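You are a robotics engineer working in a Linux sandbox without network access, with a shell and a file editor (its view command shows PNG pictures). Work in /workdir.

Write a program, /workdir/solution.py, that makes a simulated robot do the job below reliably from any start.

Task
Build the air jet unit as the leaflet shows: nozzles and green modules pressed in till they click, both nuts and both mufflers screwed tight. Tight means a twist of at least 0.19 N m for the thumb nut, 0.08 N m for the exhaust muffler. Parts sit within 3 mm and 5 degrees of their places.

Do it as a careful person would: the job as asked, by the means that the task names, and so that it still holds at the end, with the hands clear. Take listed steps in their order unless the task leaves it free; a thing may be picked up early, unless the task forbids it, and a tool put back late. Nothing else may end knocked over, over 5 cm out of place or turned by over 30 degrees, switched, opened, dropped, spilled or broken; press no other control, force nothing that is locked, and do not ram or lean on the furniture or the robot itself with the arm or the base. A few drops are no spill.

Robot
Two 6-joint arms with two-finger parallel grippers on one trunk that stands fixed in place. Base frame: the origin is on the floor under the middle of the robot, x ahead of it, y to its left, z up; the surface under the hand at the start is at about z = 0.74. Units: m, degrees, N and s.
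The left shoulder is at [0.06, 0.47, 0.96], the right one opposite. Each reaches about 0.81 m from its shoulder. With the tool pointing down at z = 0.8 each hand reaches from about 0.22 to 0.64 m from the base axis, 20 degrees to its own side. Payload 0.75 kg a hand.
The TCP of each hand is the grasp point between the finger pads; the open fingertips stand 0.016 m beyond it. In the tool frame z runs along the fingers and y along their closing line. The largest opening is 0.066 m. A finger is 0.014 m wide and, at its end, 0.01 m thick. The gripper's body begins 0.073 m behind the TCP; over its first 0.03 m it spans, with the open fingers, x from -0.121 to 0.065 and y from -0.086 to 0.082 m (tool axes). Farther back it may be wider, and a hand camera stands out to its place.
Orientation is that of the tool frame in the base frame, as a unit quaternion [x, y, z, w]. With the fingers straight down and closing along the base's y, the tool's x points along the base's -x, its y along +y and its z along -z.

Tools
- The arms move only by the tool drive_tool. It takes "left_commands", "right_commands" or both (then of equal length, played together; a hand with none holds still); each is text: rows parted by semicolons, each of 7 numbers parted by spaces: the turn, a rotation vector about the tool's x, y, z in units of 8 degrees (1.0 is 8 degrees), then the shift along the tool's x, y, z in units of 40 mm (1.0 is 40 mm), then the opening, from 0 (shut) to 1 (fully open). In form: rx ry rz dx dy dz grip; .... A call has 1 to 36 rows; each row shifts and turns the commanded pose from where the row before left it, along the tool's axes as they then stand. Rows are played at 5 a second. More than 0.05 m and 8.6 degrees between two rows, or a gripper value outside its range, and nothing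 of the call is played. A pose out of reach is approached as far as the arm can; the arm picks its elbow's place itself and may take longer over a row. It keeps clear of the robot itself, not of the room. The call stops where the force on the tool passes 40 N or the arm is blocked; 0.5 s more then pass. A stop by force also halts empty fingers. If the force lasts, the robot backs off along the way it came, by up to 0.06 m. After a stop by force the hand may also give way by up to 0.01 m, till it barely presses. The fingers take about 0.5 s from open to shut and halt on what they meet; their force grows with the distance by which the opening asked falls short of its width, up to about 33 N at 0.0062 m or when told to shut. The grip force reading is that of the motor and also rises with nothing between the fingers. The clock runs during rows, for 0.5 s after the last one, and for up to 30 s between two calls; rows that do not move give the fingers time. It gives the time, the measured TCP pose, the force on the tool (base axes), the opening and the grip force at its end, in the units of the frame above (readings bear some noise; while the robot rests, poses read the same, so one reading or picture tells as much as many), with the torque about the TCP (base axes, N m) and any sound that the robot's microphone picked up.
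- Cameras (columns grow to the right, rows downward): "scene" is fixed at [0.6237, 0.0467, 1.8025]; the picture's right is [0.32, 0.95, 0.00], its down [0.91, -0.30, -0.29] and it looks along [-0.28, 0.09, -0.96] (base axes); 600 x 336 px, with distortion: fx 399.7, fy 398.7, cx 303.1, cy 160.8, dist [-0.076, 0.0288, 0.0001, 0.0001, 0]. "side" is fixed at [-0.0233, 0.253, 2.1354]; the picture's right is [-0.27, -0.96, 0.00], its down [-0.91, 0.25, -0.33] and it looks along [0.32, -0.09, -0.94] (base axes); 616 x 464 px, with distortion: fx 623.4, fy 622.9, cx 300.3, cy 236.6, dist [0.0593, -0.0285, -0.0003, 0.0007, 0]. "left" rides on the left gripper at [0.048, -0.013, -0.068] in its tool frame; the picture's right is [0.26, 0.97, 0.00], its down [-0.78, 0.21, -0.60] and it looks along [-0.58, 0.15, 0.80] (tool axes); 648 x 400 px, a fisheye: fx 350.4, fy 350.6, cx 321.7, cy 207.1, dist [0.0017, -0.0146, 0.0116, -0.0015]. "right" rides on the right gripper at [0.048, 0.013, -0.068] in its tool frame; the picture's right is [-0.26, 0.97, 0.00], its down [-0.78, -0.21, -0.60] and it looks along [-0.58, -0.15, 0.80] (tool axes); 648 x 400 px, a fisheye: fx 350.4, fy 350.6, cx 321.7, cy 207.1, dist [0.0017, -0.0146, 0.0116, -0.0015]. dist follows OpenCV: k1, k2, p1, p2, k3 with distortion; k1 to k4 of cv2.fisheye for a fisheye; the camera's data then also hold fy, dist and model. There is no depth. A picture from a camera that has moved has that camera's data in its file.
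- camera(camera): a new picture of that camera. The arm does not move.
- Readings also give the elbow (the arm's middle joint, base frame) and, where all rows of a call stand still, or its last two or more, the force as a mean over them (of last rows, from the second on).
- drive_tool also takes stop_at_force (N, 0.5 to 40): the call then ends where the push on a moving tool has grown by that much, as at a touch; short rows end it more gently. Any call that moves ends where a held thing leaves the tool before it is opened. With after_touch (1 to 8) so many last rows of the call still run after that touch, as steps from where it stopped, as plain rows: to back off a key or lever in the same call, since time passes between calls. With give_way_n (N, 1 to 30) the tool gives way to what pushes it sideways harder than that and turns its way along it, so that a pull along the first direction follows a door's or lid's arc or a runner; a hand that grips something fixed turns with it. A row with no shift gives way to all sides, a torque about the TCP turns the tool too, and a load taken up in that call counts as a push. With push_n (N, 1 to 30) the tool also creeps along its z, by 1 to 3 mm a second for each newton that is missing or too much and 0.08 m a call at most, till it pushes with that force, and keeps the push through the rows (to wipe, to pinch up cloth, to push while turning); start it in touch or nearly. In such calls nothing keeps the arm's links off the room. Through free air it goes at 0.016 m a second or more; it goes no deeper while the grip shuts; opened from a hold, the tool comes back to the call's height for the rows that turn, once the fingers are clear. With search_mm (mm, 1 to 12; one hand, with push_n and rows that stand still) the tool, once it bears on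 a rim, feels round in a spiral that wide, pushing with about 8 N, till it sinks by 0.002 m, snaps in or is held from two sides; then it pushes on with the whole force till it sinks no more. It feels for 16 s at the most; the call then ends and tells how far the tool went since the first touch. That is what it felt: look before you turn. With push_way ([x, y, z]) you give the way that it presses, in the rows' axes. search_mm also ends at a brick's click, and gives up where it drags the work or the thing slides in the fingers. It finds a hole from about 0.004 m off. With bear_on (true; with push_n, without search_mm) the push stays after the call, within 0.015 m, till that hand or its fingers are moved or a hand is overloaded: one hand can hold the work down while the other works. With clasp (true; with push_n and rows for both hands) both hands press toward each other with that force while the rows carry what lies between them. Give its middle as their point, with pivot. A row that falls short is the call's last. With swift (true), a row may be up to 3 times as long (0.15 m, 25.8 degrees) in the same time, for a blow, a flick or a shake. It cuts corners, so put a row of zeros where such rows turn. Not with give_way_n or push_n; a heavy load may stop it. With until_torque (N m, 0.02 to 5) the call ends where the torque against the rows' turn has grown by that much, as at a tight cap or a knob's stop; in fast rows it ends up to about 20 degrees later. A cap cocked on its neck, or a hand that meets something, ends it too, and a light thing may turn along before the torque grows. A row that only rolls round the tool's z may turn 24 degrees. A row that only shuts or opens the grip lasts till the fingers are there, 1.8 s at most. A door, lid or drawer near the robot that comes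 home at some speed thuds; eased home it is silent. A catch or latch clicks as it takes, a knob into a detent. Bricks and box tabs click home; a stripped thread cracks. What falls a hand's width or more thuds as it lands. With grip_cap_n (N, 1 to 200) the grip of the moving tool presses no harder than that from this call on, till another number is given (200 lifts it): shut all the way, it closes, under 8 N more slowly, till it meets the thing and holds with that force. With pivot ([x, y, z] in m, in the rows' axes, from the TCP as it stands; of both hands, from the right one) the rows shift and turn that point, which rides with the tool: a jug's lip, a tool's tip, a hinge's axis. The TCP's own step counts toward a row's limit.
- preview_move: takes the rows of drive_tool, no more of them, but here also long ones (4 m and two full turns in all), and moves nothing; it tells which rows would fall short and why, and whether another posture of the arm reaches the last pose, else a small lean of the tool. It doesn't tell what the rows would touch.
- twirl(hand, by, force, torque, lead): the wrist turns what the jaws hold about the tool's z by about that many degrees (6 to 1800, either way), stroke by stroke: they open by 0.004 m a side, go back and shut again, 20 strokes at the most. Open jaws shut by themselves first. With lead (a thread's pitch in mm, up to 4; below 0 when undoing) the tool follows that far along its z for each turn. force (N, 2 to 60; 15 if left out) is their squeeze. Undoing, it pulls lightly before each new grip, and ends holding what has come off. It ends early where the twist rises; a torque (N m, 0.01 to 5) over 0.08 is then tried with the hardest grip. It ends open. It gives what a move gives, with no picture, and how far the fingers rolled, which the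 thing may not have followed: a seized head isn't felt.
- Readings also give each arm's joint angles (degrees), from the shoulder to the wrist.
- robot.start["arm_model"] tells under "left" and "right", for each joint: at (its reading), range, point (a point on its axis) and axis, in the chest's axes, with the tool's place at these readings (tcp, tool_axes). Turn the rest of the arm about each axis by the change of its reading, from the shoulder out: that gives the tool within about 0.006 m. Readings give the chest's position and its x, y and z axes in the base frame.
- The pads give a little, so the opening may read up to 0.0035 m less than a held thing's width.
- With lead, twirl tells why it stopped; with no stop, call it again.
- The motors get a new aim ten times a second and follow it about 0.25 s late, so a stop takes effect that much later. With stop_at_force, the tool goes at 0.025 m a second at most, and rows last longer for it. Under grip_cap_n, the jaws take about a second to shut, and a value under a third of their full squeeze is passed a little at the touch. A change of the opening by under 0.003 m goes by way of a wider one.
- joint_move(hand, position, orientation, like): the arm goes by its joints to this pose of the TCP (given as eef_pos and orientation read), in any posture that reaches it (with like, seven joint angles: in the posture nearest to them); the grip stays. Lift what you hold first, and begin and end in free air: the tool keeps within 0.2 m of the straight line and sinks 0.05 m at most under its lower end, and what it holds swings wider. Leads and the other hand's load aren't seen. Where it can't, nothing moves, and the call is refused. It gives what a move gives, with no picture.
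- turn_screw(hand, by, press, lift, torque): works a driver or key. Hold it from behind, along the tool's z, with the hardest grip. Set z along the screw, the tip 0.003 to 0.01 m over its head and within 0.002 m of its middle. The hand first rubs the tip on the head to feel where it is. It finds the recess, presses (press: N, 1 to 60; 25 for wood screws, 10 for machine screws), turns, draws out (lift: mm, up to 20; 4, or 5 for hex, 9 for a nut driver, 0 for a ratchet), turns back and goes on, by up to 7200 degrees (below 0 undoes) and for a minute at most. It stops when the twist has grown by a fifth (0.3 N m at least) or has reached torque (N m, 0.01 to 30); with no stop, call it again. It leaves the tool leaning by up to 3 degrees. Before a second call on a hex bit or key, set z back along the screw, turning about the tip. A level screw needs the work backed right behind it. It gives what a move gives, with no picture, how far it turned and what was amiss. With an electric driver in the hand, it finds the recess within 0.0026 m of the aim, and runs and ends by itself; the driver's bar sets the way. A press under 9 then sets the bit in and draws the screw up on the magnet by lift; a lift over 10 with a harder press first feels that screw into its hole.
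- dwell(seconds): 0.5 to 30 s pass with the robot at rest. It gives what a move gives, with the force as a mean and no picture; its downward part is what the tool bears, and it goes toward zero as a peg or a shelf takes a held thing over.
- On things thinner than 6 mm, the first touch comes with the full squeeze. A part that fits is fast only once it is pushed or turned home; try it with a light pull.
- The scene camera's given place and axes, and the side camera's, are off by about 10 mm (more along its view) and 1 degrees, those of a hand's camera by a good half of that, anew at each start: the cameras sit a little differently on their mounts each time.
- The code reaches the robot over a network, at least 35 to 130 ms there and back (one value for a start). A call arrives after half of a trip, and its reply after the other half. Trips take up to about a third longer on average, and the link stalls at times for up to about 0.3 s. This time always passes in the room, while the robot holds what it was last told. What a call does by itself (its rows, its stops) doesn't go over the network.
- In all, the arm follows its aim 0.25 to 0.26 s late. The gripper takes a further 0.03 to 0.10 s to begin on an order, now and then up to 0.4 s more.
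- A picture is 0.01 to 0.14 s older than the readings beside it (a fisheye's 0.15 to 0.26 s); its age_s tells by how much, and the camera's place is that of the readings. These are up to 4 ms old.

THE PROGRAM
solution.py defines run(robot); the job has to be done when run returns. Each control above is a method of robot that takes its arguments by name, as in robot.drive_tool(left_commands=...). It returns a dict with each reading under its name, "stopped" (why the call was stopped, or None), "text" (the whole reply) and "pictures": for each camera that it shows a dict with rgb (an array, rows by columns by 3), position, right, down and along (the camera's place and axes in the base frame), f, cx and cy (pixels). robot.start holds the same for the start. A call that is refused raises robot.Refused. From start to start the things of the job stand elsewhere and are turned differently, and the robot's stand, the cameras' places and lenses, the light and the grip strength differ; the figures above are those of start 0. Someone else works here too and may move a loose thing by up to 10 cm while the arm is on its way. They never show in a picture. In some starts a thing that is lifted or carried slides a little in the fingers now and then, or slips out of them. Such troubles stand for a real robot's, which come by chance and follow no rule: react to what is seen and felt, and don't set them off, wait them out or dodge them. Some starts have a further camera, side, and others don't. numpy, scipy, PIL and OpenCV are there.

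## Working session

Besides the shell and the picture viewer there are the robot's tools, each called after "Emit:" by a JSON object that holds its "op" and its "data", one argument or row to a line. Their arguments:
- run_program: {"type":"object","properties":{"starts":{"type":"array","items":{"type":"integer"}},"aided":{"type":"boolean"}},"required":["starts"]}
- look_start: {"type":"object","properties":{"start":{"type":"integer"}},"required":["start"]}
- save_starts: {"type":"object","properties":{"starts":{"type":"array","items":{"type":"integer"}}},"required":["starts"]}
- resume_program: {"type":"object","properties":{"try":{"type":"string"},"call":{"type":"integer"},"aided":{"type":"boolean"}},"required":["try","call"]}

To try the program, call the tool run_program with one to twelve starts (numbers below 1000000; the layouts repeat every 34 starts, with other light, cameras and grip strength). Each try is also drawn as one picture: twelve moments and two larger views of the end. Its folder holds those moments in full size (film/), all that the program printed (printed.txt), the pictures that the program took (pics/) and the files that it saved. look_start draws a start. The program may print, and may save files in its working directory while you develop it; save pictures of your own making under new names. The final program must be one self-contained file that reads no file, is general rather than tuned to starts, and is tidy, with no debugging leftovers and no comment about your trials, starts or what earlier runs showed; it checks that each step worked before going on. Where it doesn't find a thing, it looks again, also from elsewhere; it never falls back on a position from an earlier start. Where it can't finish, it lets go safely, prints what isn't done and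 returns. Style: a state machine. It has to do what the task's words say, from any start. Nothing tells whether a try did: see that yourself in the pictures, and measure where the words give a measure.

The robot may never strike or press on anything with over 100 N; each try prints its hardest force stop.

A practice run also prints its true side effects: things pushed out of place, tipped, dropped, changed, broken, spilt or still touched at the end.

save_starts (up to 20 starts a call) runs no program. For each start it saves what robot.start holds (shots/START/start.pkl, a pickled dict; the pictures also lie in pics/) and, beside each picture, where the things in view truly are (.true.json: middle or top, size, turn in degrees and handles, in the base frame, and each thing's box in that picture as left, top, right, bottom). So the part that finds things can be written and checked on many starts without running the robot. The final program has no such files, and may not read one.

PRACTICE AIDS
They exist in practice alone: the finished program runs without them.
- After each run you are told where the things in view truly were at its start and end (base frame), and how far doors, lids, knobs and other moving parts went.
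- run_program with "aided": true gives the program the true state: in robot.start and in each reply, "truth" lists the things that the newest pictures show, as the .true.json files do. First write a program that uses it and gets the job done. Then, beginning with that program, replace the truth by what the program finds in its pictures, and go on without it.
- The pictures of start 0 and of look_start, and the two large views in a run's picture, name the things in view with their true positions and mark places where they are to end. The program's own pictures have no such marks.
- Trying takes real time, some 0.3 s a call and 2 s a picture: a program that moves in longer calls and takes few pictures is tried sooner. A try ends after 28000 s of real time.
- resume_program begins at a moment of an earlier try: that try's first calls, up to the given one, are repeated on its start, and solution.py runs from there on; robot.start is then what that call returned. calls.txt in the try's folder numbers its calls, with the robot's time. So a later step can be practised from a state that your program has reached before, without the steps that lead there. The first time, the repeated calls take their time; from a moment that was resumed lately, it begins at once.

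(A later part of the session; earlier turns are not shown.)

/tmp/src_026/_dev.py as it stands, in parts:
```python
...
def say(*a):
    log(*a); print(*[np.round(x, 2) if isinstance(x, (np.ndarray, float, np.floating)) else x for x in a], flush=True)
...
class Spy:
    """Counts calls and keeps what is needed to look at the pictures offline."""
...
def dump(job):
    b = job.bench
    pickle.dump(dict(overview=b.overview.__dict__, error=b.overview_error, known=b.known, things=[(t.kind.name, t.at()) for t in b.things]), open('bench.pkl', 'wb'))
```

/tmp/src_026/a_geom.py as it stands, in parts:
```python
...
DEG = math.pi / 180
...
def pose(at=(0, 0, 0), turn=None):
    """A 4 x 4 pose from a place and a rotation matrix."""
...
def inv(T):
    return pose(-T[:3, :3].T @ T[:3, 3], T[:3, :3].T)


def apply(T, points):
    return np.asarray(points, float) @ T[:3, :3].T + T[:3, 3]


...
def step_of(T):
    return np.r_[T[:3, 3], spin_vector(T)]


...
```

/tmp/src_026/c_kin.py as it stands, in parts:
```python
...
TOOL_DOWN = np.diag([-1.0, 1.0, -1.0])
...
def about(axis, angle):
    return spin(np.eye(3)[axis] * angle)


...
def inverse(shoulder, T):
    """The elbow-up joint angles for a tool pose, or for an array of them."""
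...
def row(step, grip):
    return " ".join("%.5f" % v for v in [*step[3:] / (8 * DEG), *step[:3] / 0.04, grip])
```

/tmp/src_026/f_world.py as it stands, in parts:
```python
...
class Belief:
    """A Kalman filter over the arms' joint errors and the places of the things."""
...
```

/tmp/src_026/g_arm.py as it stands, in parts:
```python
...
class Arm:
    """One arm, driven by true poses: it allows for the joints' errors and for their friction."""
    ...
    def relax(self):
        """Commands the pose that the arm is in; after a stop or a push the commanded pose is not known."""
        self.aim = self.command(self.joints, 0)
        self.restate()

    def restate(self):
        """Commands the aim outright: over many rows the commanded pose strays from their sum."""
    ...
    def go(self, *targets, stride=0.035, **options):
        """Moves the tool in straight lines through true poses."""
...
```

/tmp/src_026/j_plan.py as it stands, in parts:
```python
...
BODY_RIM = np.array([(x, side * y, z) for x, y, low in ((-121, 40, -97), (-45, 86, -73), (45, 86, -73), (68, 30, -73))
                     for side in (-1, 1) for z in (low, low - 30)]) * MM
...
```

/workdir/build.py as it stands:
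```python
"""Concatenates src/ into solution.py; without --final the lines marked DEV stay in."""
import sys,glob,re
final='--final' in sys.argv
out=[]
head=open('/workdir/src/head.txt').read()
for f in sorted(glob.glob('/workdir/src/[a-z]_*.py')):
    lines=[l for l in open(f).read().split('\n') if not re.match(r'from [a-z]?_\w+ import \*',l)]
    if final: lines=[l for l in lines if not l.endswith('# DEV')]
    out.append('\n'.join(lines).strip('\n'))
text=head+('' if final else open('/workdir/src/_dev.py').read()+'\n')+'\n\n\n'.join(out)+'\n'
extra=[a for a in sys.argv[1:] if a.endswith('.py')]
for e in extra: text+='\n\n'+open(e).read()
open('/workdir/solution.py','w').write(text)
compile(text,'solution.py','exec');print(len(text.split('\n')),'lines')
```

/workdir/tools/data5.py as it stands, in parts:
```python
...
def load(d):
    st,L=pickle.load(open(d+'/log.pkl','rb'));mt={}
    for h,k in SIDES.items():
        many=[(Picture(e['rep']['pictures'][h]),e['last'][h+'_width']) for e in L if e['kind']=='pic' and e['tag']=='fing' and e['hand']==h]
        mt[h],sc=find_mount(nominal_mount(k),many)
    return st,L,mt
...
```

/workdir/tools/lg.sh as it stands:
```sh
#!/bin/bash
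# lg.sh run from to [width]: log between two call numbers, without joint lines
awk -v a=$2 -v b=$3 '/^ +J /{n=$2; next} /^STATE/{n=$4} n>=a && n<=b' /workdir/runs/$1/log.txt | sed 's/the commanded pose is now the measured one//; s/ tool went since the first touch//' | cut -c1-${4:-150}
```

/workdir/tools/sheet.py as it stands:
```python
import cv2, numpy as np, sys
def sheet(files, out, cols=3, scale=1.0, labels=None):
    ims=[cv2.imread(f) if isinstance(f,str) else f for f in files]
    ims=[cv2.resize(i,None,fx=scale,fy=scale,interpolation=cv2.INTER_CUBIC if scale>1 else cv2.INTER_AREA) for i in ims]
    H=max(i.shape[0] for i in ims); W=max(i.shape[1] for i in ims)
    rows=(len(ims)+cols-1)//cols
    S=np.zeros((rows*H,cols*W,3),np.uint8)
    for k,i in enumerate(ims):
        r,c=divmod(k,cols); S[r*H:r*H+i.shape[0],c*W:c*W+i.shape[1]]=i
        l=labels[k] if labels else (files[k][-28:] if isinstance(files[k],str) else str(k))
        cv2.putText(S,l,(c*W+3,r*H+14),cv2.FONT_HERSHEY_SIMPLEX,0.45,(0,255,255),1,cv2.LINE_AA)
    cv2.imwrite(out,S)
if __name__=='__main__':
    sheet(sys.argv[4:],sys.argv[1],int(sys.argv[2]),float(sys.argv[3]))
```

```bash
cd /workdir; tools/lg.sh 026_start113 1150 1236 170; echo ...; tools/lg.sh 026_start113 1290 1340 170
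```

```text
   unsettled [ 0.8  -0.67  0.76] [-0.36 -0.6   0.06]
   shut 16.1 17.7 [-2.6  0.7  0.5]
     turn 10 10 True twist 0.06 [ 7.  -7.  -1.1]
     turn 25 35 True twist 0.02 [ 6.6 -5.6 -2.5]
     turn 25 60 True twist 0.07 [ 6.4 -6.2 -4.8]
     turn 25 85 True twist 0.05 [-2.8  0.1 -2.1]
     turn 25 110 True twist -0.0 [-7.3  2.7  1.4]
     turn 5 115 True twist 0.1 [-6.2  1.6  1.2]
   stroke 115 0.07 turns 1.6 height 1.4
   unsettled [-0.63  1.93 -1.43] [ 0.5   0.07 -0.01]
   shut 15.7 19.9 [ 6.  -5.   2.4]
     turn 10 10 True twist 0.06 [ 8.5 -7.6 -2.4]
     turn 25 35 True twist 0.04 [10.7 -8.6 -4. ]
     turn 25 60 True twist 0.09 [ 9.4 -6.9 -3.4]
     turn 25 85 True twist 0.1 [-1.8 -0.9 -0.1]
     turn 25 110 True twist 0.06 [-3.8  1.   0.1]
     turn 5 115 True twist 0.07 [-5.5  0.7  1.5]
   stroke 115 0.09 turns 1.92 height 1.08
   unsettled [ 0.07 -1.26  1.07] [-0.29 -0.32 -0.38]
   shut 15.9 20.2 [-0.2 -0.1  2.2]
     turn 10 10 True twist 0.04 [ 7.5 -6.9 -2. ]
     turn 25 35 True twist 0.03 [ 6.8 -6.1 -1.2]
     turn 25 60 True twist 0.11 [ 9.2 -6.8 -2.9]
     turn 25 85 True twist 0.12 [-0.8 -0.2 -0.6]
     turn 25 110 True twist 0.1 [-5.9  1.4 -0.4]
     turn 5 115 True twist 0.12 [-7.4  2.   0.8]
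   stroke 115 0.11 turns 2.24 height 0.76
   settled 1 [ 0.43 -0.12  1.12] [ 0.05 -0.25  0.1 ]
   shut 15.7 19.4 [ 8.1 -8.1  0.8]
     turn 10 10 True twist -0.02 [ 8.4 -6.8  0.8]
     turn 25 35 True twist 0.04 [ 8.2 -6.7  0.3]
     turn 25 60 True twist 0.08 [ 9.  -6.2 -3.4]
     turn 25 85 True twist 0.06 [-3.3  0.2 -0.4]
     turn 25 110 True twist -0.01 [-7.5  3.   2.1]
     turn 5 115 True twist 0.09 [-7.   2.6  1.7]
   stroke 115 0.08 turns 2.56 height 0.44
   settled 3 [ 0.76 -0.13  0.  ] [-0.2   0.07 -0.07]
   shut 16.0 19.5 [-1.7  4.8 -2.1]
     turn 10 10 True twist 0.03 [ 9.1 -6.7  0.3]
     turn 25 35 True twist -0.01 [ 8.8 -6.8  0.2]
     turn 25 60 True twist -0.03 [ 8.  -6.2 -0.2]
     turn 25 85 True twist 0.09 [-2.2 -0.3 -0.4]
     turn 25 110 True twist 0.09 [-4.7  0.6 -0.2]
     turn 5 115 True twist 0.19 [-3.8  0.9  0. ]
   stroke 115 0.03 turns 2.88 height 0.12
   settled 1 [ 0.21 -0.01  0.36] [ 0.   -0.15  0.21]
   shut 15.8 20.0 [-4.   4.7 -2.4]
     turn 10 10 True twist 0.13 [ 8.6 -6.5 -0.1]
     turn 25 35 True twist 0.14 [ 6.1 -6.2  0.1]
     turn 25 60 True twist 0.07 [ 3.7 -2.2 -0.8]
     turn 25 85 True twist 0.12 [-5.2  2.4  1.3]
     turn 25 110 True twist 0.11 [-8.4  3.3  1.7]
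     turn 5 115 True twist 0.09 [-8.7  3.8  0.5]
   stroke 115 0.14 turns 3.19 height 0
   settled 1 [ 0.39 -0.45 -1.31] [ 0.02  0.01 -0.38]
   shut 15.8 21.4 [ 2.8 -2.8 -1.1]
     turn 10 10 True twist 0.11 [ 7.8 -8.4 -0.3]
     turn 25 35 True twist 0.15 [ 5.9 -6.   0. ]
     turn 4 39 True twist 0.11 [ 8.1 -6.6 -0.4]
     turn 4 43 True twist 0.08 [ 8.1 -7.4  1.1]
     turn 4 47 True twist 0.1 [ 8.  -7.1 -0.1]
     turn 4 51 True twist 0.1 [ 8.4 -6.7  0.3]
     turn 4 55 True twist 0.03 [ 7.5 -5.4 -0.1]
     turn 4 59 True twist 0.07 [ 5.3 -2.9  0.3]
     turn 4 63 True twist 0.12 [ 2.2 -2.8  0.1]
     turn 4 67 True twist 0.13 [ 1.2 -1.5  0.6]
     turn 25 92 True twist 0.13 [-6.4  2.1  2.3]
     turn 23 115 True twist 0.22 [-8.3  2.3  2.9]
   stroke 115 0.15 turns 3.51 height 0
...
     turn 4 58 True twist 0.09 [-8.1  5.1  3. ]
     turn 4 62 True twist 0.02 [-8.3  4.6  3.7]
     turn 4 66 True twist 0.12 [-7.3  4.1  2.7]
     turn 4 70 True twist 0.1 [-5.6  2.9  3.1]
     turn 4 74 True twist 0.1 [-5.5  3.7  3.5]
     turn 4 78 True twist -0.02 [-9.4  4.5  3.6]
     turn 12 90 True twist 0.15 [-8.1  2.8  0.5]
   stroke 90 0.22 turns 0.25 height 0
   settled 3 [ 0.25  0.57 -0.94] [ 0.22 -0.4  -0.08]
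   shut 15.5 20.2 [-7.7  6.2  2. ]
     turn 10 10 True twist 0.17 [ 6.5 -7.3 -1.7]
     turn 4 14 True twist 0.13 [ 6.7 -6.  -2.9]
     turn 4 18 True twist 0.16 [ 7.8 -6.8 -2.2]
     turn 4 22 True twist 0.14 [ 4.4 -4.2 -1.4]
     turn 4 26 True twist 0.11 [ 6.6 -5.4 -1.9]
     turn 4 30 True twist 0.11 [ 6.5 -6.4 -3.1]
     turn 4 34 True twist 0.16 [ 6.6 -6.2 -1.9]
     turn 4 38 True twist 0.1 [ 7.1 -5.7 -2.6]
     turn 4 42 True twist 0.13 [ 6.8 -5.2 -1.9]
     turn 4 46 True twist 0.18 [ 6.1 -5.3 -1.5]
     turn 4 50 True twist 0.19 [-2.5  1.3 -4.7]
     turn 4 54 True twist 0.14 [-3.2  1.5  1.5]
     turn 4 58 True twist 0.1 [-3.1  1.6 -0.4]
     turn 4 62 True twist 0.2 [-7.9  4.5  2.1]
     turn 4 66 True twist 0.16 [-5.9  2.6 -0.1]
     turn 4 70 True twist 0.17 [-5.9  2.8  0.7]
     turn 4 74 True twist 0.19 [-7.3  2.9  2.1]
     turn 4 78 True twist 0.13 [-5.9  2.9  0.6]
     turn 4 82 True twist 0.22 [-6.1  2.6  1.5]
     turn 4 86 True twist 0.19 [-5.6  1.8  1. ]
     turn 4 90 True twist 0.21 [-4.4  0.9 -1.7]
   stroke 90 0.19 turns 0.5 height 0
   pic 190 call 1326 left
   obs manifold 0.75 266 [ 0.15 -0.9   0.47] [-0.09 -0.14  0.03]
   part muffler 1.0 43 [ 0.06 -0.09  0.3 ] [-0.07 -0.06 -0.06]
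STATE choose call 1326 t 2274.7 tighten muffler
STATE screw call 1326 t 2274.7 tighten muffler
   strokes left 0.0 260 585
   pic 191 call 1329 left
   obs manifold 0.71 335 [ 0.26 -0.83 -0.28] [ 0.09  0.06 -0.43]
   pic 192 call 1331 left
   obs manifold 0.77 300 [ 0.72 -0.93  0.14] [ 0.   -0.04 -0.25]
   settled 2 [ 0.77  0.5  -1.38] [ 0.05  0.07 -0.13]
   shut 15.9 20.1 [-2.   3.7  0.8]
     turn 10 10 True twist 0.08 [-1.4  0.9  1.6]
     turn 315 325 True twist 0.02 [ 0.3 -0.2  2.6]
   stroke 325 0.08 turns 0.9 height 2.1
   settled 1 [ 0.22 -0.37 -1.38] [-0.19  0.18  0.22]
   shut 15.9 20.2 [0.1 1.8 2.3]
```

```bash
cd /workdir; ls runs/026_start105/ | head -5; python3 tools/sheet.py /tmp/s.png 2 1 runs/026_start105/o066_p.jpg runs/026_start105/o068_p.jpg runs/026_start124/o001_p.jpg runs/026_start113/o187_p.jpg; ls runs/026_start105/pics | head; cat src/c_kin.py
```

```text
bench.pkl
calls.txt
film
film.png
log.txt
000_left.json
000_left.png
000_right.json
000_right.png
000_scene.json
000_scene.png
000_side.json
000_side.png
010_scene.json
010_scene.png
from b_vision import *


# ------------------------------------------------------------- kinematics

SIDES = {"left": 1, "right": -1}
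UPPER_ARM = np.array([0.0595, 0.0, 0.3])
FOREARM, WRIST_TO_TCP = 0.3, 0.1997
LONGEST = 0.601
TOOL_DOWN = np.diag([-1.0, 1.0, -1.0])
FLANGE = np.array([[0.0, 0.0, 1.0], [0.0, 1.0, 0.0], [-1.0, 0.0, 0.0]])


def about(axis, angle):
    return spin(np.eye(3)[axis] * angle)


def forward(shoulder, q):
    """The tool's pose for six joint angles, each counted right-handed along the arm."""
    R = about(2, q[0]) @ about(1, q[1])
    elbow = shoulder + R @ UPPER_ARM
    R = R @ about(1, q[2])
    wrist = elbow + R[:, 0] * FOREARM
    R = R @ about(0, q[3]) @ about(1, q[4]) @ about(0, q[5]) @ FLANGE
    return pose(wrist + R[:, 2] * WRIST_TO_TCP, R)


def wrist_of(T):
    return T[..., :3, 3] - T[..., :3, 2] * WRIST_TO_TCP


def span_of(shoulder, T):
    """The wrist's distance from the shoulder."""
    return np.linalg.norm(wrist_of(T) - shoulder, axis=-1)


def inverse(shoulder, T):
    """The elbow-up joint angles for a tool pose, or for an array of them."""
    x, y, z = np.moveaxis(wrist_of(T) - shoulder, -1, 0)
    span, upper, crank = span_of(shoulder, T), norm(UPPER_ARM), math.atan2(UPPER_ARM[2], UPPER_ARM[0])
    lift = np.arccos(np.clip((upper ** 2 + span ** 2 - FOREARM ** 2) / (2 * upper * span), -1, 1))
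    bend = np.arccos(np.clip((span ** 2 - upper ** 2 - FOREARM ** 2) / (2 * upper * FOREARM), -1, 1))
    q0, q1, q2 = np.arctan2(y, x), crank - lift - np.arctan2(z, np.hypot(x, y)), bend - crank
    c, s, level, down = np.cos(q0), np.sin(q0), np.cos(q1 + q2), np.sin(q1 + q2)
    forearm = np.stack([c * level, s * level, -down, -s, c, 0 * c, c * down, s * down, level], -1)
    W = forearm.reshape(*c.shape, 3, 3) @ T[..., :3, :3] @ FLANGE.T
    return np.stack([q0, q1, q2, np.arctan2(W[..., 1, 0], -W[..., 2, 0]), np.arccos(np.clip(W[..., 0, 0], -1, 1)),
                     np.arctan2(W[..., 0, 1], W[..., 0, 2])], -1)


def within_reach(shoulder, T):
    """The pose, drawn toward the shoulder as far as it has to be."""
    out = wrist_of(T) - shoulder
    spare = math.sqrt(max(LONGEST ** 2 - out[2] ** 2, 0.01)) - norm(out[:2])
    return shifted(T, unit(out * [1, 1, 0]) * min(spare, 0))


def lean_and_roll(shoulder, T):
    """A tool's attitude in the arm's plane: its lean from straight down, and its roll."""
    out = T[:3, 3] - shoulder
    R = about(2, -math.atan2(out[1], out[0])) @ T[:3, :3] @ TOOL_DOWN
    lean = unit(np.cross(UP, R[:, 2])) * lean_of(R)
    return np.r_[lean[:2], yaw_of(spin(-lean) @ R)]


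def glide(shoulder, a, b, share):
    """A pose on the straight way from a to b, bent round the shoulder and clear of the wrist's end stop."""
    out = a[:3, 3] + (b[:3, 3] - a[:3, 3]) * share - shoulder
    out[:2] = unit(out[:2]) * max(norm(out[:2]), min(0.3, *(norm((T[:3, 3] - shoulder)[:2]) for T in (a, b))))
    x, y, roll = lean_and_roll(shoulder, a) * (1 - share) + lean_and_roll(shoulder, b) * share
    return pose(shoulder + out, about(2, math.atan2(out[1], out[0])) @ spin([x, y, 0]) @ about(2, roll) @ TOOL_DOWN)


def row(step, grip):
    return " ".join("%.5f" % v for v in [*step[3:] / (8 * DEG), *step[:3] / 0.04, grip])
```

View /workdir/runs/026_start105/film.png

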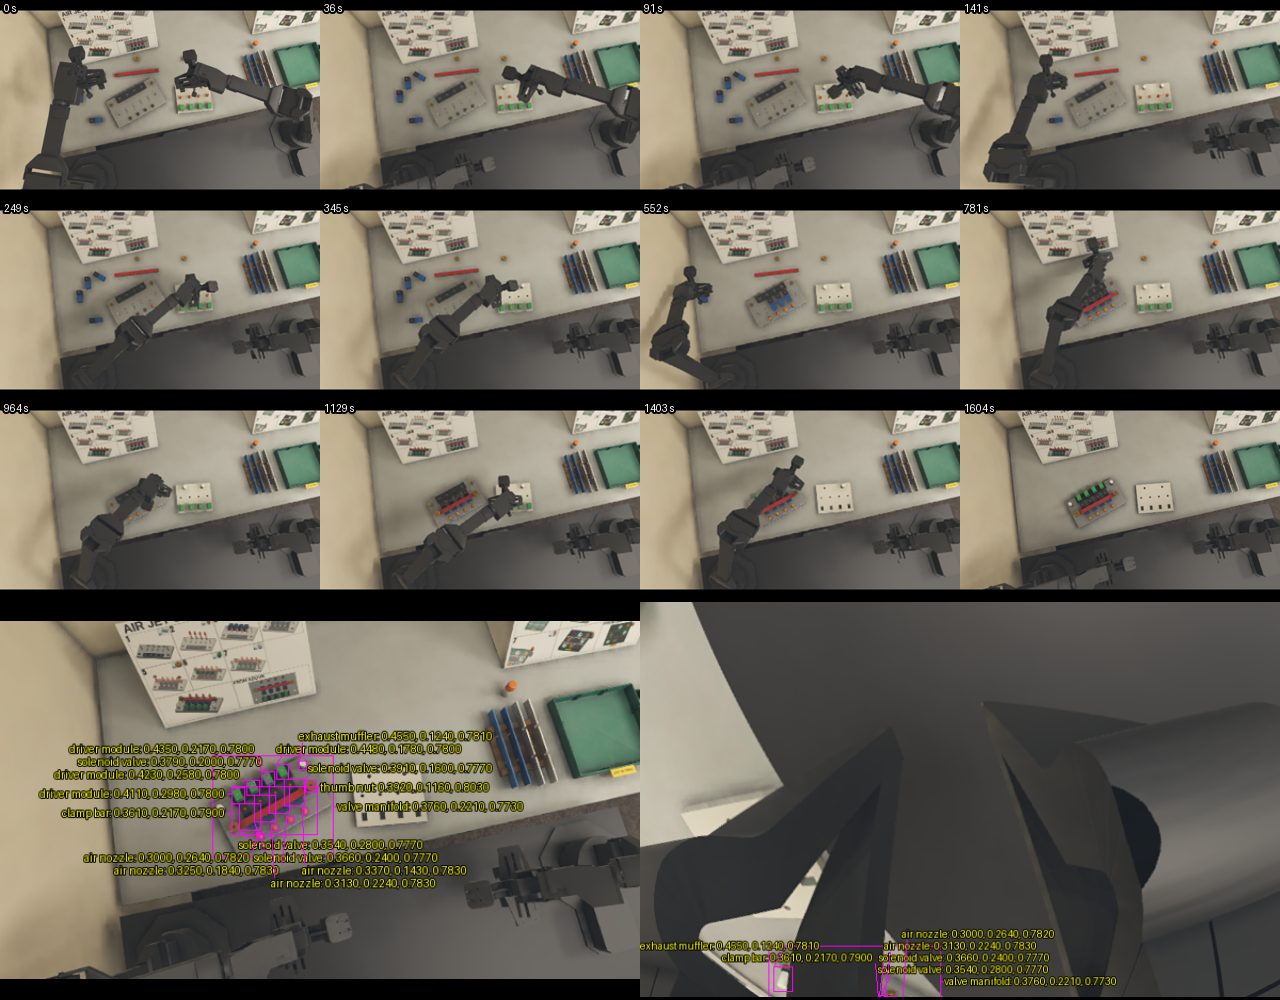

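```bash
cd /workdir; ls runs/026_start105/ | wc -l; ls runs/026_start105/ | tail; ls runs/026_start105/pics | sed -n 1,400p | tr '\n' ' ' | cut -c1-1500; df -h /workdir | tail -1; cat tools/pic.py | head -30
```

```text
183
o169_p.jpg
o170_p.jpg
o171_p.jpg
o172_p.jpg
o173_p.jpg
o174_p.jpg
o175_p.jpg
pics
printed.txt
solution.py
000_left.json 000_left.png 000_right.json 000_right.png 000_scene.json 000_scene.png 000_side.json 000_side.png 010_scene.json 010_scene.png 014_left.json 014_left.png 021_right.json 021_right.png 028_left.json 028_left.png 031_left.json 031_left.png 035_left.json 035_left.png 039_left.json 039_left.png 043_left.json 043_left.png 047_left.json 047_left.png 053_right.json 053_right.png 057_right.json 057_right.png 061_right.json 061_right.png 065_right.json 065_right.png 069_right.json 069_right.png 073_right.json 073_right.png 079_left.json 079_left.png 083_left.json 083_left.png 085_left.json 085_left.png 088_left.json 088_left.png 091_left.json 091_left.png 097_right.json 097_right.png 103_left.json 103_left.png 107_left.json 107_left.png 114_left.json 114_left.png 118_left.json 118_left.png 121_left.json 121_left.png 127_left.json 127_left.png 131_left.json 131_left.png 137_left.json 137_left.png 140_left.json 140_left.png 145_left.json 145_left.png 152_left.json 152_left.png 156_left.json 156_left.png 162_left.json 162_left.png 165_left.json 165_left.png 169_left.json 169_left.png 176_left.json 176_left.png 182_right.json 182_right.png 186_right.json 186_right.png 189_right.json 189_right.png 197_right.json 197_right.png 202_left.json 202_left.png 208_left.json 208_left.png 211_left.json 211_left.png 214_left.json 214_left.png 222_left.json 222_left.png 225_left.json 225_left.png 230_left.json 230_left.png 234_left.json 234_left.png 237_left.json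 237_left.png 241_left.jso
/dev/vda        252G  5.0G   77G   7% /
import sys,json,glob; sys.path[:0]=['/workdir/src','/workdir/tools']
from k_bench import *
from PIL import Image
from sheet import sheet
def load(path):
    j=json.load(open(path+'.json')); j['rgb']=np.array(Image.open(path+'.png').convert('RGB')); return Picture(j)
def pics(run,cam=''):
    return sorted((p[:-4] for p in glob.glob(f'/workdir/runs/{run}/pics/*{cam}.png')),key=lambda p:int(p.split('/')[-1].split('_')[0]))
def flatview(p,known=np.zeros((0,3))):
    v=TopView(p,p.given,TABLE)
    t=bare_table(v,known)
    im=np.clip(v.rgb[...,::-1]*255*v.seen[...,None],0,255).astype(np.uint8).copy()
    c,_=cv2.findContours(t,cv2.RETR_LIST,cv2.CHAIN_APPROX_NONE); cv2.drawContours(im,c,-1,(0,255,255),1)
    return np.ascontiguousarray(im[::-1,::-1])
import re
KINDS={k.name:k for k in (NOZZLE,VALVE,BAR,NUT,MODULE,MUFFLER,MANIFOLD,TRAY)}
def nums(l): return np.array(re.findall(r'-?\d+\.?\d*(?:e-?\d+)?',l),float)
def shot_of(run,number):
    """picture, approximate true camera pose, tool, width, manifold pose for the run's hand picture of that number"""
    L=open(f'/workdir/runs/{run}/log.txt').read().split('\n')
    mounts={l.split()[1]:nominal_mount(SIDES[l.split()[1]])@nudge(nums(l)[1:]*np.repeat([MM,DEG],3)) for l in L if l.startswith('mount')}
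    o=nums([l for l in L if l.startswith('offsets')][-1]); off=dict(left=o[:6]*DEG,right=o[6:12]*DEG)
    yaw=nums([l for l in L if l.startswith('found manifold')][0])[2]*DEG
    k=next(i for i,l in enumerate(L) if l.startswith('   pic %d '%number)); hand=L[k].split()[-1]
    j=[l for l in L[:k] if re.match(r' +J \d+ '+hand[0],l)][-1]; v=nums(j)
    tool=forward(np.array([.06,.47*SIDES[hand],.96]),v[2:8]*DEG+off[hand])
    P=[p for p in pics(run) if p.endswith(('left','right')) and not p.split('/')[-1].startswith('000')]
    return load(P[number-1]),tool@mounts[hand],tool,v[-1]*MM,flat(o[12]*MM,o[13]*MM,TABLE,yaw),mounts[hand]
def unit_bodies(at,upto): return [Body(MANIFOLD.solids,at)]+[Body(k.solids,at@s) for k,s in UNIT_SEATS[:upto]]
```

```bash
cd /workdir; grep -l -i "crack" runs/*/log.txt runs/*/printed.txt 2>/dev/null | head; grep -h "heard" runs/02[3-6]*/log.txt | grep -o "heard: [a-z ,]*" | sort | uniq -c; grep -h "robot's body\|meet" runs/*/log.txt | sed 's/row [0-9]*//g; s/\[.*\]//; s/short by.*//' | sort | uniq -c; grep -l "would meet" runs/*/log.txt
cat > /tmp/p_body.py <<'EOF'
def run(robot):
    import re
    robot = Spy(robot); robot.Refused = robot.r.Refused
    arm = Arm(robot, Belief(), "left"); arm.relax()
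    arm.go(pose([0.38, 0.40, 0.95], TOOL_DOWN), rest=2); arm.restate()
    out = []
    for heading in (0, -35, -65, 30):
      for z in (0.764, 0.80):
        for lean in (0, -15, -30, 15):
            line = []
            for roll in (0, 45, 90, 135, -45, -90, -135):
                H = about(2, heading * DEG)
                R = H @ about(1, -lean * DEG) @ about(2, roll * DEG) @ TOOL_DOWN
                P = lambda r: pose(np.r_[(arm.shoulder + H[:, 0] * r)[:2], z], R)
                a, b = P(0.33), P(0.06)
                rows = ";".join(row(step_of(inv(p) @ q), 0.6) for p, q in ((arm.aim, a), (a, b)))
                try: t = robot.preview_move(left_commands=rows)["text"]
                except Exception as e: t = "EXC " + str(e)
                if not out: say(t)
                out.append((heading, z, lean, roll, t))
    pickle.dump(out, open("body.pkl", "wb"))
EOF
python3 build.py /tmp/p_body.py
```

```text
    183 heard: snap
    183 heard: snap 
      1 heard: thud
      1 heard: thud 
     21    STOP left  left hand out of reach, approached as far as the arm can:  (: the arm would meet the robot's body; 
runs/014_start5/log.txt
runs/026_start124/log.txt
2406 lines
```

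Emit:
{"op": "run_program", "data": {
  "starts": [22]
}}

```text
start 22: the program ran to its end; ended at 12 s after 227 calls; force stops 0; side effects: none; picture: runs/027_start22/film.png
truly, at the start (base frame, m): valve manifold middle [0.293, 0.192, 0.773], turned -92.0 degrees; solenoid valve middle [0.349, 0.431, 0.756], turned 49.0 degrees; solenoid valve middle [0.469, 0.553, 0.756], turned 163.0 degrees; solenoid valve middle [0.231, 0.431, 0.756], turned 14.0 degrees; solenoid valve middle [0.321, 0.511, 0.756], turned -135.0 degrees; clamp bar middle [0.451, 0.351, 0.745], turned -71.0 degrees; driver module middle [0.286, -0.009, 0.764], turned -102.0 degrees; air nozzle middle [0.34, -0.02, 0.763], turned 168.0 degrees; driver module middle [0.277, -0.054, 0.764], turned -102.0 degrees; air nozzle middle [0.331, -0.066, 0.763], turned 168.0 degrees; driver module middle [0.268, -0.099, 0.764], turned -102.0 degrees; air nozzle middle [0.322, -0.111, 0.763], turned 168.0 degrees; driver module middle [0.258, -0.145, 0.764], turned -102.0 degrees; air nozzle middle [0.312, -0.156, 0.763], turned 168.0 degrees; thumb nut middle [0.561, 0.286, 0.748], turned -44.0 degrees; exhaust muffler middle [0.385, -0.053, 0.765], turned 168.0 degrees
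truly, at the end (base frame, m): valve manifold middle [0.293, 0.192, 0.773], turned -92.0 degrees; solenoid valve middle [0.349, 0.431, 0.756], turned 49.0 degrees; solenoid valve middle [0.469, 0.553, 0.756], turned 163.0 degrees; solenoid valve middle [0.231, 0.431, 0.756], turned 14.0 degrees; solenoid valve middle [0.321, 0.511, 0.756], turned -135.0 degrees; clamp bar middle [0.451, 0.351, 0.745], turned -71.0 degrees; driver module middle [0.286, -0.009, 0.764], turned -102.0 degrees; air nozzle middle [0.34, -0.02, 0.763], turned 168.0 degrees; driver module middle [0.277, -0.054, 0.764], turned -102.0 degrees; air nozzle middle [0.331, -0.066, 0.763], turned 168.0 degrees; driver module middle [0.268, -0.099, 0.764], turned -102.0 degrees; air nozzle middle [0.322, -0.111, 0.763], turned 168.0 degrees; driver module middle [0.258, -0.145, 0.764], turned -102.0 degrees; air nozzle middle [0.312, -0.156, 0.763], turned 168.0 degrees; thumb nut middle [0.561, 0.286, 0.748], turned -44.0 degrees; exhaust muffler middle [0.385, -0.053, 0.765], turned 168.0 degrees
left hand would fall short: row 2 (row 2: the arm would meet the robot's body; short by 0.116 m and 0.0 degrees; no clear posture reaches the last pose from here)
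```

```bash
cd /workdir; cat > /tmp/tb.py <<'EOF'
import pickle,re,sys; sys.path[:0]=['/workdir/src']
from j_plan import *
out=pickle.load(open('/workdir/runs/027_start22/body.pkl','rb'))
sh=np.array([.06,.47,.96]); line=''
for heading,z,lean,roll,t in out:
    m=re.findall(r'row (\d): ([^;]*); short by ([\d.]+) m and ([\d.]+)',t)
    if roll==0: line='h%4d z%.3f lean%4d: '%(heading,z,lean)
    if not m: line+=' ok          '
    else:
        k,why,s,d=m[-1]; r=0.06+float(s)
        H=about(2,heading*DEG); T=pose(np.r_[(sh+H[:,0]*r)[:2],z],H@about(1,-lean*DEG)@about(2,roll*DEG)@TOOL_DOWN)
        rim=apply(T,BODY_RIM); q=inverse(sh,T)/DEG
        line+='%s%s %3.0f(%3.0f,%3.0f) '%('B' if 'body' in why else 'J' if 'joint' in why else '?','!' if len(m)>1 else ' ',r*1000,1000*np.hypot(*(rim-sh)[:,:2].T).min(),1000*rim[:,0].min())
    if roll==-135: print(line)
print(set(re.sub(r'[\d.]+','',t) for *_,t in out))
EOF
python3 /tmp/tb.py; cat src/d_hand.py | head -30
```

```text
h   0 z0.764 lean   0: B  176(112,168) B  187( 99,154) B  197(120,171) B  194( 99,140) B  187( 99,154) B  193(116,167) B  190( 95,136) 
h   0 z0.764 lean -15: B  150(107,163) B  165( 99,154) B  170(115,166) B  164( 98,139) B  165( 99,154) B  170(115,166) B  164( 98,139) 
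h   0 z0.764 lean -30: B  123(105,161) B  153(113,169) B  166(136,188) B  154(114,164) B  153(113,169) B  166(136,188) B  154(114,164) 
h   0 z0.764 lean  15: B  202(114,170) B  216(104,160) B  228(127,178) B  228(103,145) B  212(100,156) B  224(123,174) B  227(102,144) 
h   0 z0.800 lean   0: B  169(105,161) B  181( 93,148) B  190(113,164) B  179( 87,125) B  179( 91,146) B  187(111,161) B  180( 88,126) 
h   0 z0.800 lean -15: B  139( 97,152) B  162( 96,151) B  167(112,163) B  164( 98,139) B  162( 96,151) B  167(112,163) B  164( 98,139) 
h   0 z0.800 lean -30: B  134(116,172) B  155(115,171) B  166(136,188) B  157(117,167) B  155(115,171) B  166(136,188) B  157(117,167) 
h   0 z0.800 lean  15: B  192(104,160) B  208( 96,152) B  217(116,167) B  216( 93,133) B  202( 91,146) B  212(112,162) B  211( 89,128) 
h -35 z0.764 lean   0: B  220(155,154) B  211(122,161) B  235(156,156) B  236(135,161) B  228(138,154) B  224(145,141) B  188( 94, 88) 
h -35 z0.764 lean -15: B  199(155,154) B  176(109,149) B  209(152,153) B  212(139,159) B  208(140,156) B  209(152,151) B  173(105, 99) 
h -35 z0.764 lean -30: B  187(167,162) B  163(123,159) B  193(161,161) B  200(159,171) B  200(159,171) B  195(163,162) B  161(121,118) 
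h -35 z0.764 lean  15: B  242(153,151) B  240(127,165) B  266(163,162) B  271(140,170) B  263(150,164) B  261(158,146) B  306(173,161) 
h -35 z0.800 lean   0: B  199(134,137) B  180( 92,135) B  212(134,137) B  219(120,147) B  216(127,144) B  214(136,133) B  177( 85, 79) 
h -35 z0.800 lean -15: B  194(150,149) B  167(101,142) B  203(146,148) B  210(138,158) B  208(140,156) B  203(146,146) B  169(102, 96) 
h -35 z0.800 lean -30: B  189(169,163) B  166(126,161) B  194(162,162) B  202(161,173) B  201(160,172) B  193(161,160) B  163(123,120) 
h -35 z0.800 lean  15: B  221(132,134) B  207( 95,137) B  234(132,136) B  233(107,139) B  231(118,137) B  234(132,124) B  205( 85, 78) 
h -65 z0.764 lean   0: B  122( 62, 15) B  100( 30, 28) B  107( 50, 28) B  126( 44, 17) B  130( 47, 19) B  132( 64,-11) J  144( 59, -7) 
h -65 z0.764 lean -15: B  118( 77, 22) B   93( 37, 34) B   92( 53, 31) B  122( 59, 24) B  123( 60, 24) B  120( 72, -5) J  160( 94, 12) 
h -65 z0.764 lean -30: B  115( 97, 30) B   88( 53, 39) B   85( 65, 39) B  119( 81, 31) B  118( 80, 31) B  106( 82,  1) J  169(129, 28) 
h -65 z0.764 lean  15: B  128( 47,  7) B  104( 29, 19) B  114( 45, 21) B  130( 32,  8) B  139( 37, 12) B  143( 56,-19) B  132( 33,-25) 
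h -65 z0.800 lean   0: B  103( 46,  7) B   77( 28, 18) B   83( 45, 18) B  106( 32,  9) B  108( 33,  9) B   92( 45,-28) J  140( 56, -8) 
h -65 z0.800 lean -15: B  100( 61, 14) B   74( 29, 25) B   71( 46, 22) B   99( 41, 14) B  103( 43, 16) B   76( 47,-23) J  153( 87,  9) 
h -65 z0.800 lean -30: B  100( 83, 23) B   81( 47, 36) B   65( 52, 30) B   99( 62, 23) B  104( 67, 25) B   73( 57,-13) J  161(121, 24) 
h -65 z0.800 lean  15: B  106( 33, -3) B   80( 27,  9) B   89( 47, 10) B  116( 29,  2) B  118( 29,  3) B  120( 46,-29) J  115( 29,-32) 
h  30 z0.764 lean   0: B  193(129,145) B  227(137,162) B  214(136,148) B  184( 91, 92) B  202(113,161) B  224(145,157) B  219(120,155) 
h  30 z0.764 lean -15: B  180(137,152) B  197(130,155) B  197(140,153) B  169(102,104) B  169(103,151) B  197(140,153) B  199(128,157) 
h  30 z0.764 lean -30: B  169(150,161) B  189(148,171) B  186(155,166) B  157(117,124) B  156(116,161) B  184(153,164) B  192(151,174) 
h  30 z0.764 lean  15: B  221(132,148) B  258(145,168) B  249(146,153) B  272(141,143) B  232(119,166) B  248(145,157) B  256(127,167) 
h  30 z0.800 lean   0: B  182(118,136) B  205(116,143) B  207(129,142) B  177( 85, 86) B  179( 91,142) B  202(124,138) B  208(110,145) 
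h  30 z0.800 lean -15: B  176(133,148) B  197(130,155) B  193(136,149) B  165( 99,101) B  162( 96,145) B  194(137,150) B  199(128,157) 
h  30 z0.800 lean -30: B  175(156,166) B  190(149,172) B  184(153,164) B  158(118,125) B  160(120,165) B  186(155,166) B  192(151,174) 
h  30 z0.800 lean  15: B  205(117,134) B  221(109,136) B  227(126,134) B  207( 86, 87) B  202( 91,140) B  221(120,134) B  223( 99,138) 
{"left hand would fall short: row  (row : the arm would meet the robot's body; short by  m and  degrees; no clear posture reaches the last pose from here)", "left hand would fall short: row ,  (row : the arm would meet the robot's body; short by  m and  degrees; no clear posture reaches the last pose from here)", 'left hand would fall short: row ,  (row : joint  at its end ( is at the shoulder); short by  m and  degrees; no clear posture reaches the last pose from here)'}
from c_kin import *


# ---------------------------------------------------------------- the hand

FULL_OPENING = 0.066
TIP_X, TIP_Z = 4.0, 16.0


def finger_slice(z, width, side, grow=0.0):
    """A finger's cross-section at a height z (mm) in the tool's frame."""
    back = TIP_Z - z
    x, half = TIP_X - 0.091 * back, 5.0 + 0.268 * back + grow
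    inner = width / MM / 2 + 0.098 * back - grow
    outer = inner + 1.65 + 0.348 * back + 2 * grow
    rim = half + 0.018 * back
    return np.array([[x + half, inner, z], [x - half, inner, z], [x - rim, outer, z], [x + rim, outer, z]]) * [MM, side * MM, MM]


def finger_tips(width):
    """The fingers' ends, whose outline tells where the camera sits."""
    tips = [Solid(finger_slice(TIP_Z, width, side), finger_slice(-20, width, side), "finger") for side in (-1, 1)]
    for tip in tips:
        real = tip.faces.max(1) < 5
        tip.points, tip.ways, tip.faces = tip.points[real], tip.ways[real], tip.faces[real]
    return tips


def finger_shades(width):
    """The fingers and their roots, a little oversize: what they may hide from the camera."""
```

```bash
cd /workdir; grep -B4 "would meet" runs/014_start5/log.txt | cut -c1-220 | head -30
cat > /tmp/p_body.py <<'EOF'
def run(robot):
    robot = Spy(robot); robot.Refused = robot.r.Refused
    arm = Arm(robot, Belief(), "left"); arm.relax()
    arm.go(pose([0.38, 0.40, 0.95], TOOL_DOWN), rest=2); arm.restate()
    out = []
    lines = [((0.38, y), (0.05, y)) for y in (0.05, 0.15, 0.22, 0.26, 0.30, 0.34, 0.38, 0.42, 0.47, 0.52, 0.56, 0.60, 0.64)] + [((x, 0.15), (x, 0.47)) for x in (0.12, 0.16, 0.20, 0.24)]
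    for z in (0.764, 0.81, 0.865):
        for yaw in (0, -90, 45):
            for p, q in lines:
                R = about(2, yaw * DEG) @ TOOL_DOWN
                a, b = pose([*p, z], R), pose([*q, z], R)
                rows = ";".join(row(step_of(inv(u) @ v), 0.6) for u, v in ((arm.aim, a), (a, b)))
                try: t = robot.preview_move(left_commands=rows)["text"]
                except Exception as e: t = "EXC " + str(e)
                out.append((a, b, yaw, t))
    pickle.dump(out, open("body.pkl", "wb"))
EOF
python3 build.py /tmp/p_body.py
```

```text
   obs muffler 0.41 7 [12.76 -2.83  0.2 ] [ 0.02 -0.03 -0.04]
   obs muffler 0.17 3 [0.85 0.21 0.02] [ 0.   -0.   -0.02]
   obs muffler 0.25 6 [12.82  1.79  0.17] [ 0.03 -0.03 -0.1 ]
   obs muffler 0.36 4 [14.   -4.71  0.27] [ 0.02 -0.03 -0.09]
   STOP left [ 1.  -0.9  1.3] left hand out of reach, approached as far as the arm can: row 14 (row 14: the arm would meet the robot's body; short by 0.004 m and 2.0 degrees)
--
   obs muffler 0.35 6 [11.12 -1.87  0.18] [ 0.02 -0.02 -0.1 ]
   obs muffler 0.33 5 [ 4.57 21.19  1.22] [ 0.17 -0.05  0.02]
   obs muffler 0.38 3 [14.62 -1.5   0.4 ] [ 0.05 -0.03 -0.08]
   obs muffler 0.4 6 [-0.36  2.75  0.16] [ 0.02 -0.01 -0.07]
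   STOP left [ 0.  -0.7  0.7] left hand out of reach, approached as far as the arm can: row 15 (row 15: the arm would meet the robot's body; short by 0.009 m and 5.0 degrees)
--
   obs muffler 0.41 7 [-2.12 17.1   0.94] [ 0.13 -0.03 -0.06]
   obs muffler 0.31 5 [12.9  -3.14  0.2 ] [ 0.02 -0.03  0.17]
   obs muffler 0.36 5 [14.4  -2.75  0.34] [ 0.04 -0.03 -0.  ]
   obs muffler 0.27 6 [12.71  8.75  0.26] [ 0.05 -0.03 -0.02]
   STOP left [ 1.3 -2.   1.3] left hand out of reach, approached as far as the arm can: row 15 (row 15: the arm would meet the robot's body; short by 0.01 m and 5.0 degrees)
--
   obs muffler 0.44 7 [-1.65 18.    0.99] [ 0.14 -0.04  0.12]
   obs muffler 0.4 6 [12.43 -3.77  0.19] [ 0.01 -0.03  0.07]
   obs muffler 0.29 6 [3.72 6.38 0.12] [ 0.03 -0.01 -0.  ]
   obs muffler 0.42 5 [13.31 -7.99  0.11] [ 0.   -0.02 -0.05]
   STOP left [ 1.9 -1.9  1.5] left hand out of reach, approached as far as the arm can: row 14 (row 14: the arm would meet the robot's body; short by 0.006 m and 3.0 degrees)
--
   obs muffler 0.29 5 [-1.69 18.18  0.99] [ 0.14 -0.04  0.12]
   obs muffler 0.4 6 [12.62 -3.13  0.2 ] [ 0.02 -0.03 -0.12]
   obs muffler 0.25 3 [13.74 -2.44  0.33] [ 0.04 -0.03 -0.17]
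   obs muffler 0.25 6 [3.77 2.5  0.07] [ 0.02 -0.01  0.03]
   STOP left [ 1.2 -1.8  1.6] left hand out of reach, approached as far as the arm can: row 14 (row 14: the arm would meet the robot's body; short by 0.005 m and 3.0 degrees)
--
2401 lines
```

Emit:
{"op": "run_program", "data": {
  "starts": [22]
}}

```text
start 22: the program ran to its end; ended at 9 s after 156 calls; force stops 0; side effects: none; picture: runs/028_start22/film.png
truly, at the start (base frame, m): valve manifold middle [0.293, 0.192, 0.773], turned -92.0 degrees; solenoid valve middle [0.349, 0.431, 0.756], turned 49.0 degrees; solenoid valve middle [0.469, 0.553, 0.756], turned 163.0 degrees; solenoid valve middle [0.231, 0.431, 0.756], turned 14.0 degrees; solenoid valve middle [0.321, 0.511, 0.756], turned -135.0 degrees; clamp bar middle [0.451, 0.351, 0.745], turned -71.0 degrees; driver module middle [0.286, -0.009, 0.764], turned -102.0 degrees; air nozzle middle [0.34, -0.02, 0.763], turned 168.0 degrees; driver module middle [0.277, -0.054, 0.764], turned -102.0 degrees; air nozzle middle [0.331, -0.066, 0.763], turned 168.0 degrees; driver module middle [0.268, -0.099, 0.764], turned -102.0 degrees; air nozzle middle [0.322, -0.111, 0.763], turned 168.0 degrees; driver module middle [0.258, -0.145, 0.764], turned -102.0 degrees; air nozzle middle [0.312, -0.156, 0.763], turned 168.0 degrees; thumb nut middle [0.561, 0.286, 0.748], turned -44.0 degrees; exhaust muffler middle [0.385, -0.053, 0.765], turned 168.0 degrees
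truly, at the end (base frame, m): valve manifold middle [0.293, 0.192, 0.773], turned -92.0 degrees; solenoid valve middle [0.349, 0.431, 0.756], turned 49.0 degrees; solenoid valve middle [0.469, 0.553, 0.756], turned 163.0 degrees; solenoid valve middle [0.231, 0.431, 0.756], turned 14.0 degrees; solenoid valve middle [0.321, 0.511, 0.756], turned -135.0 degrees; clamp bar middle [0.451, 0.351, 0.745], turned -71.0 degrees; driver module middle [0.286, -0.009, 0.764], turned -102.0 degrees; air nozzle middle [0.34, -0.02, 0.763], turned 168.0 degrees; driver module middle [0.277, -0.054, 0.764], turned -102.0 degrees; air nozzle middle [0.331, -0.066, 0.763], turned 168.0 degrees; driver module middle [0.268, -0.099, 0.764], turned -102.0 degrees; air nozzle middle [0.322, -0.111, 0.763], turned 168.0 degrees; driver module middle [0.258, -0.145, 0.764], turned -102.0 degrees; air nozzle middle [0.312, -0.156, 0.763], turned 168.0 degrees; thumb nut middle [0.561, 0.286, 0.748], turned -44.0 degrees; exhaust muffler middle [0.385, -0.053, 0.765], turned 168.0 degrees
```

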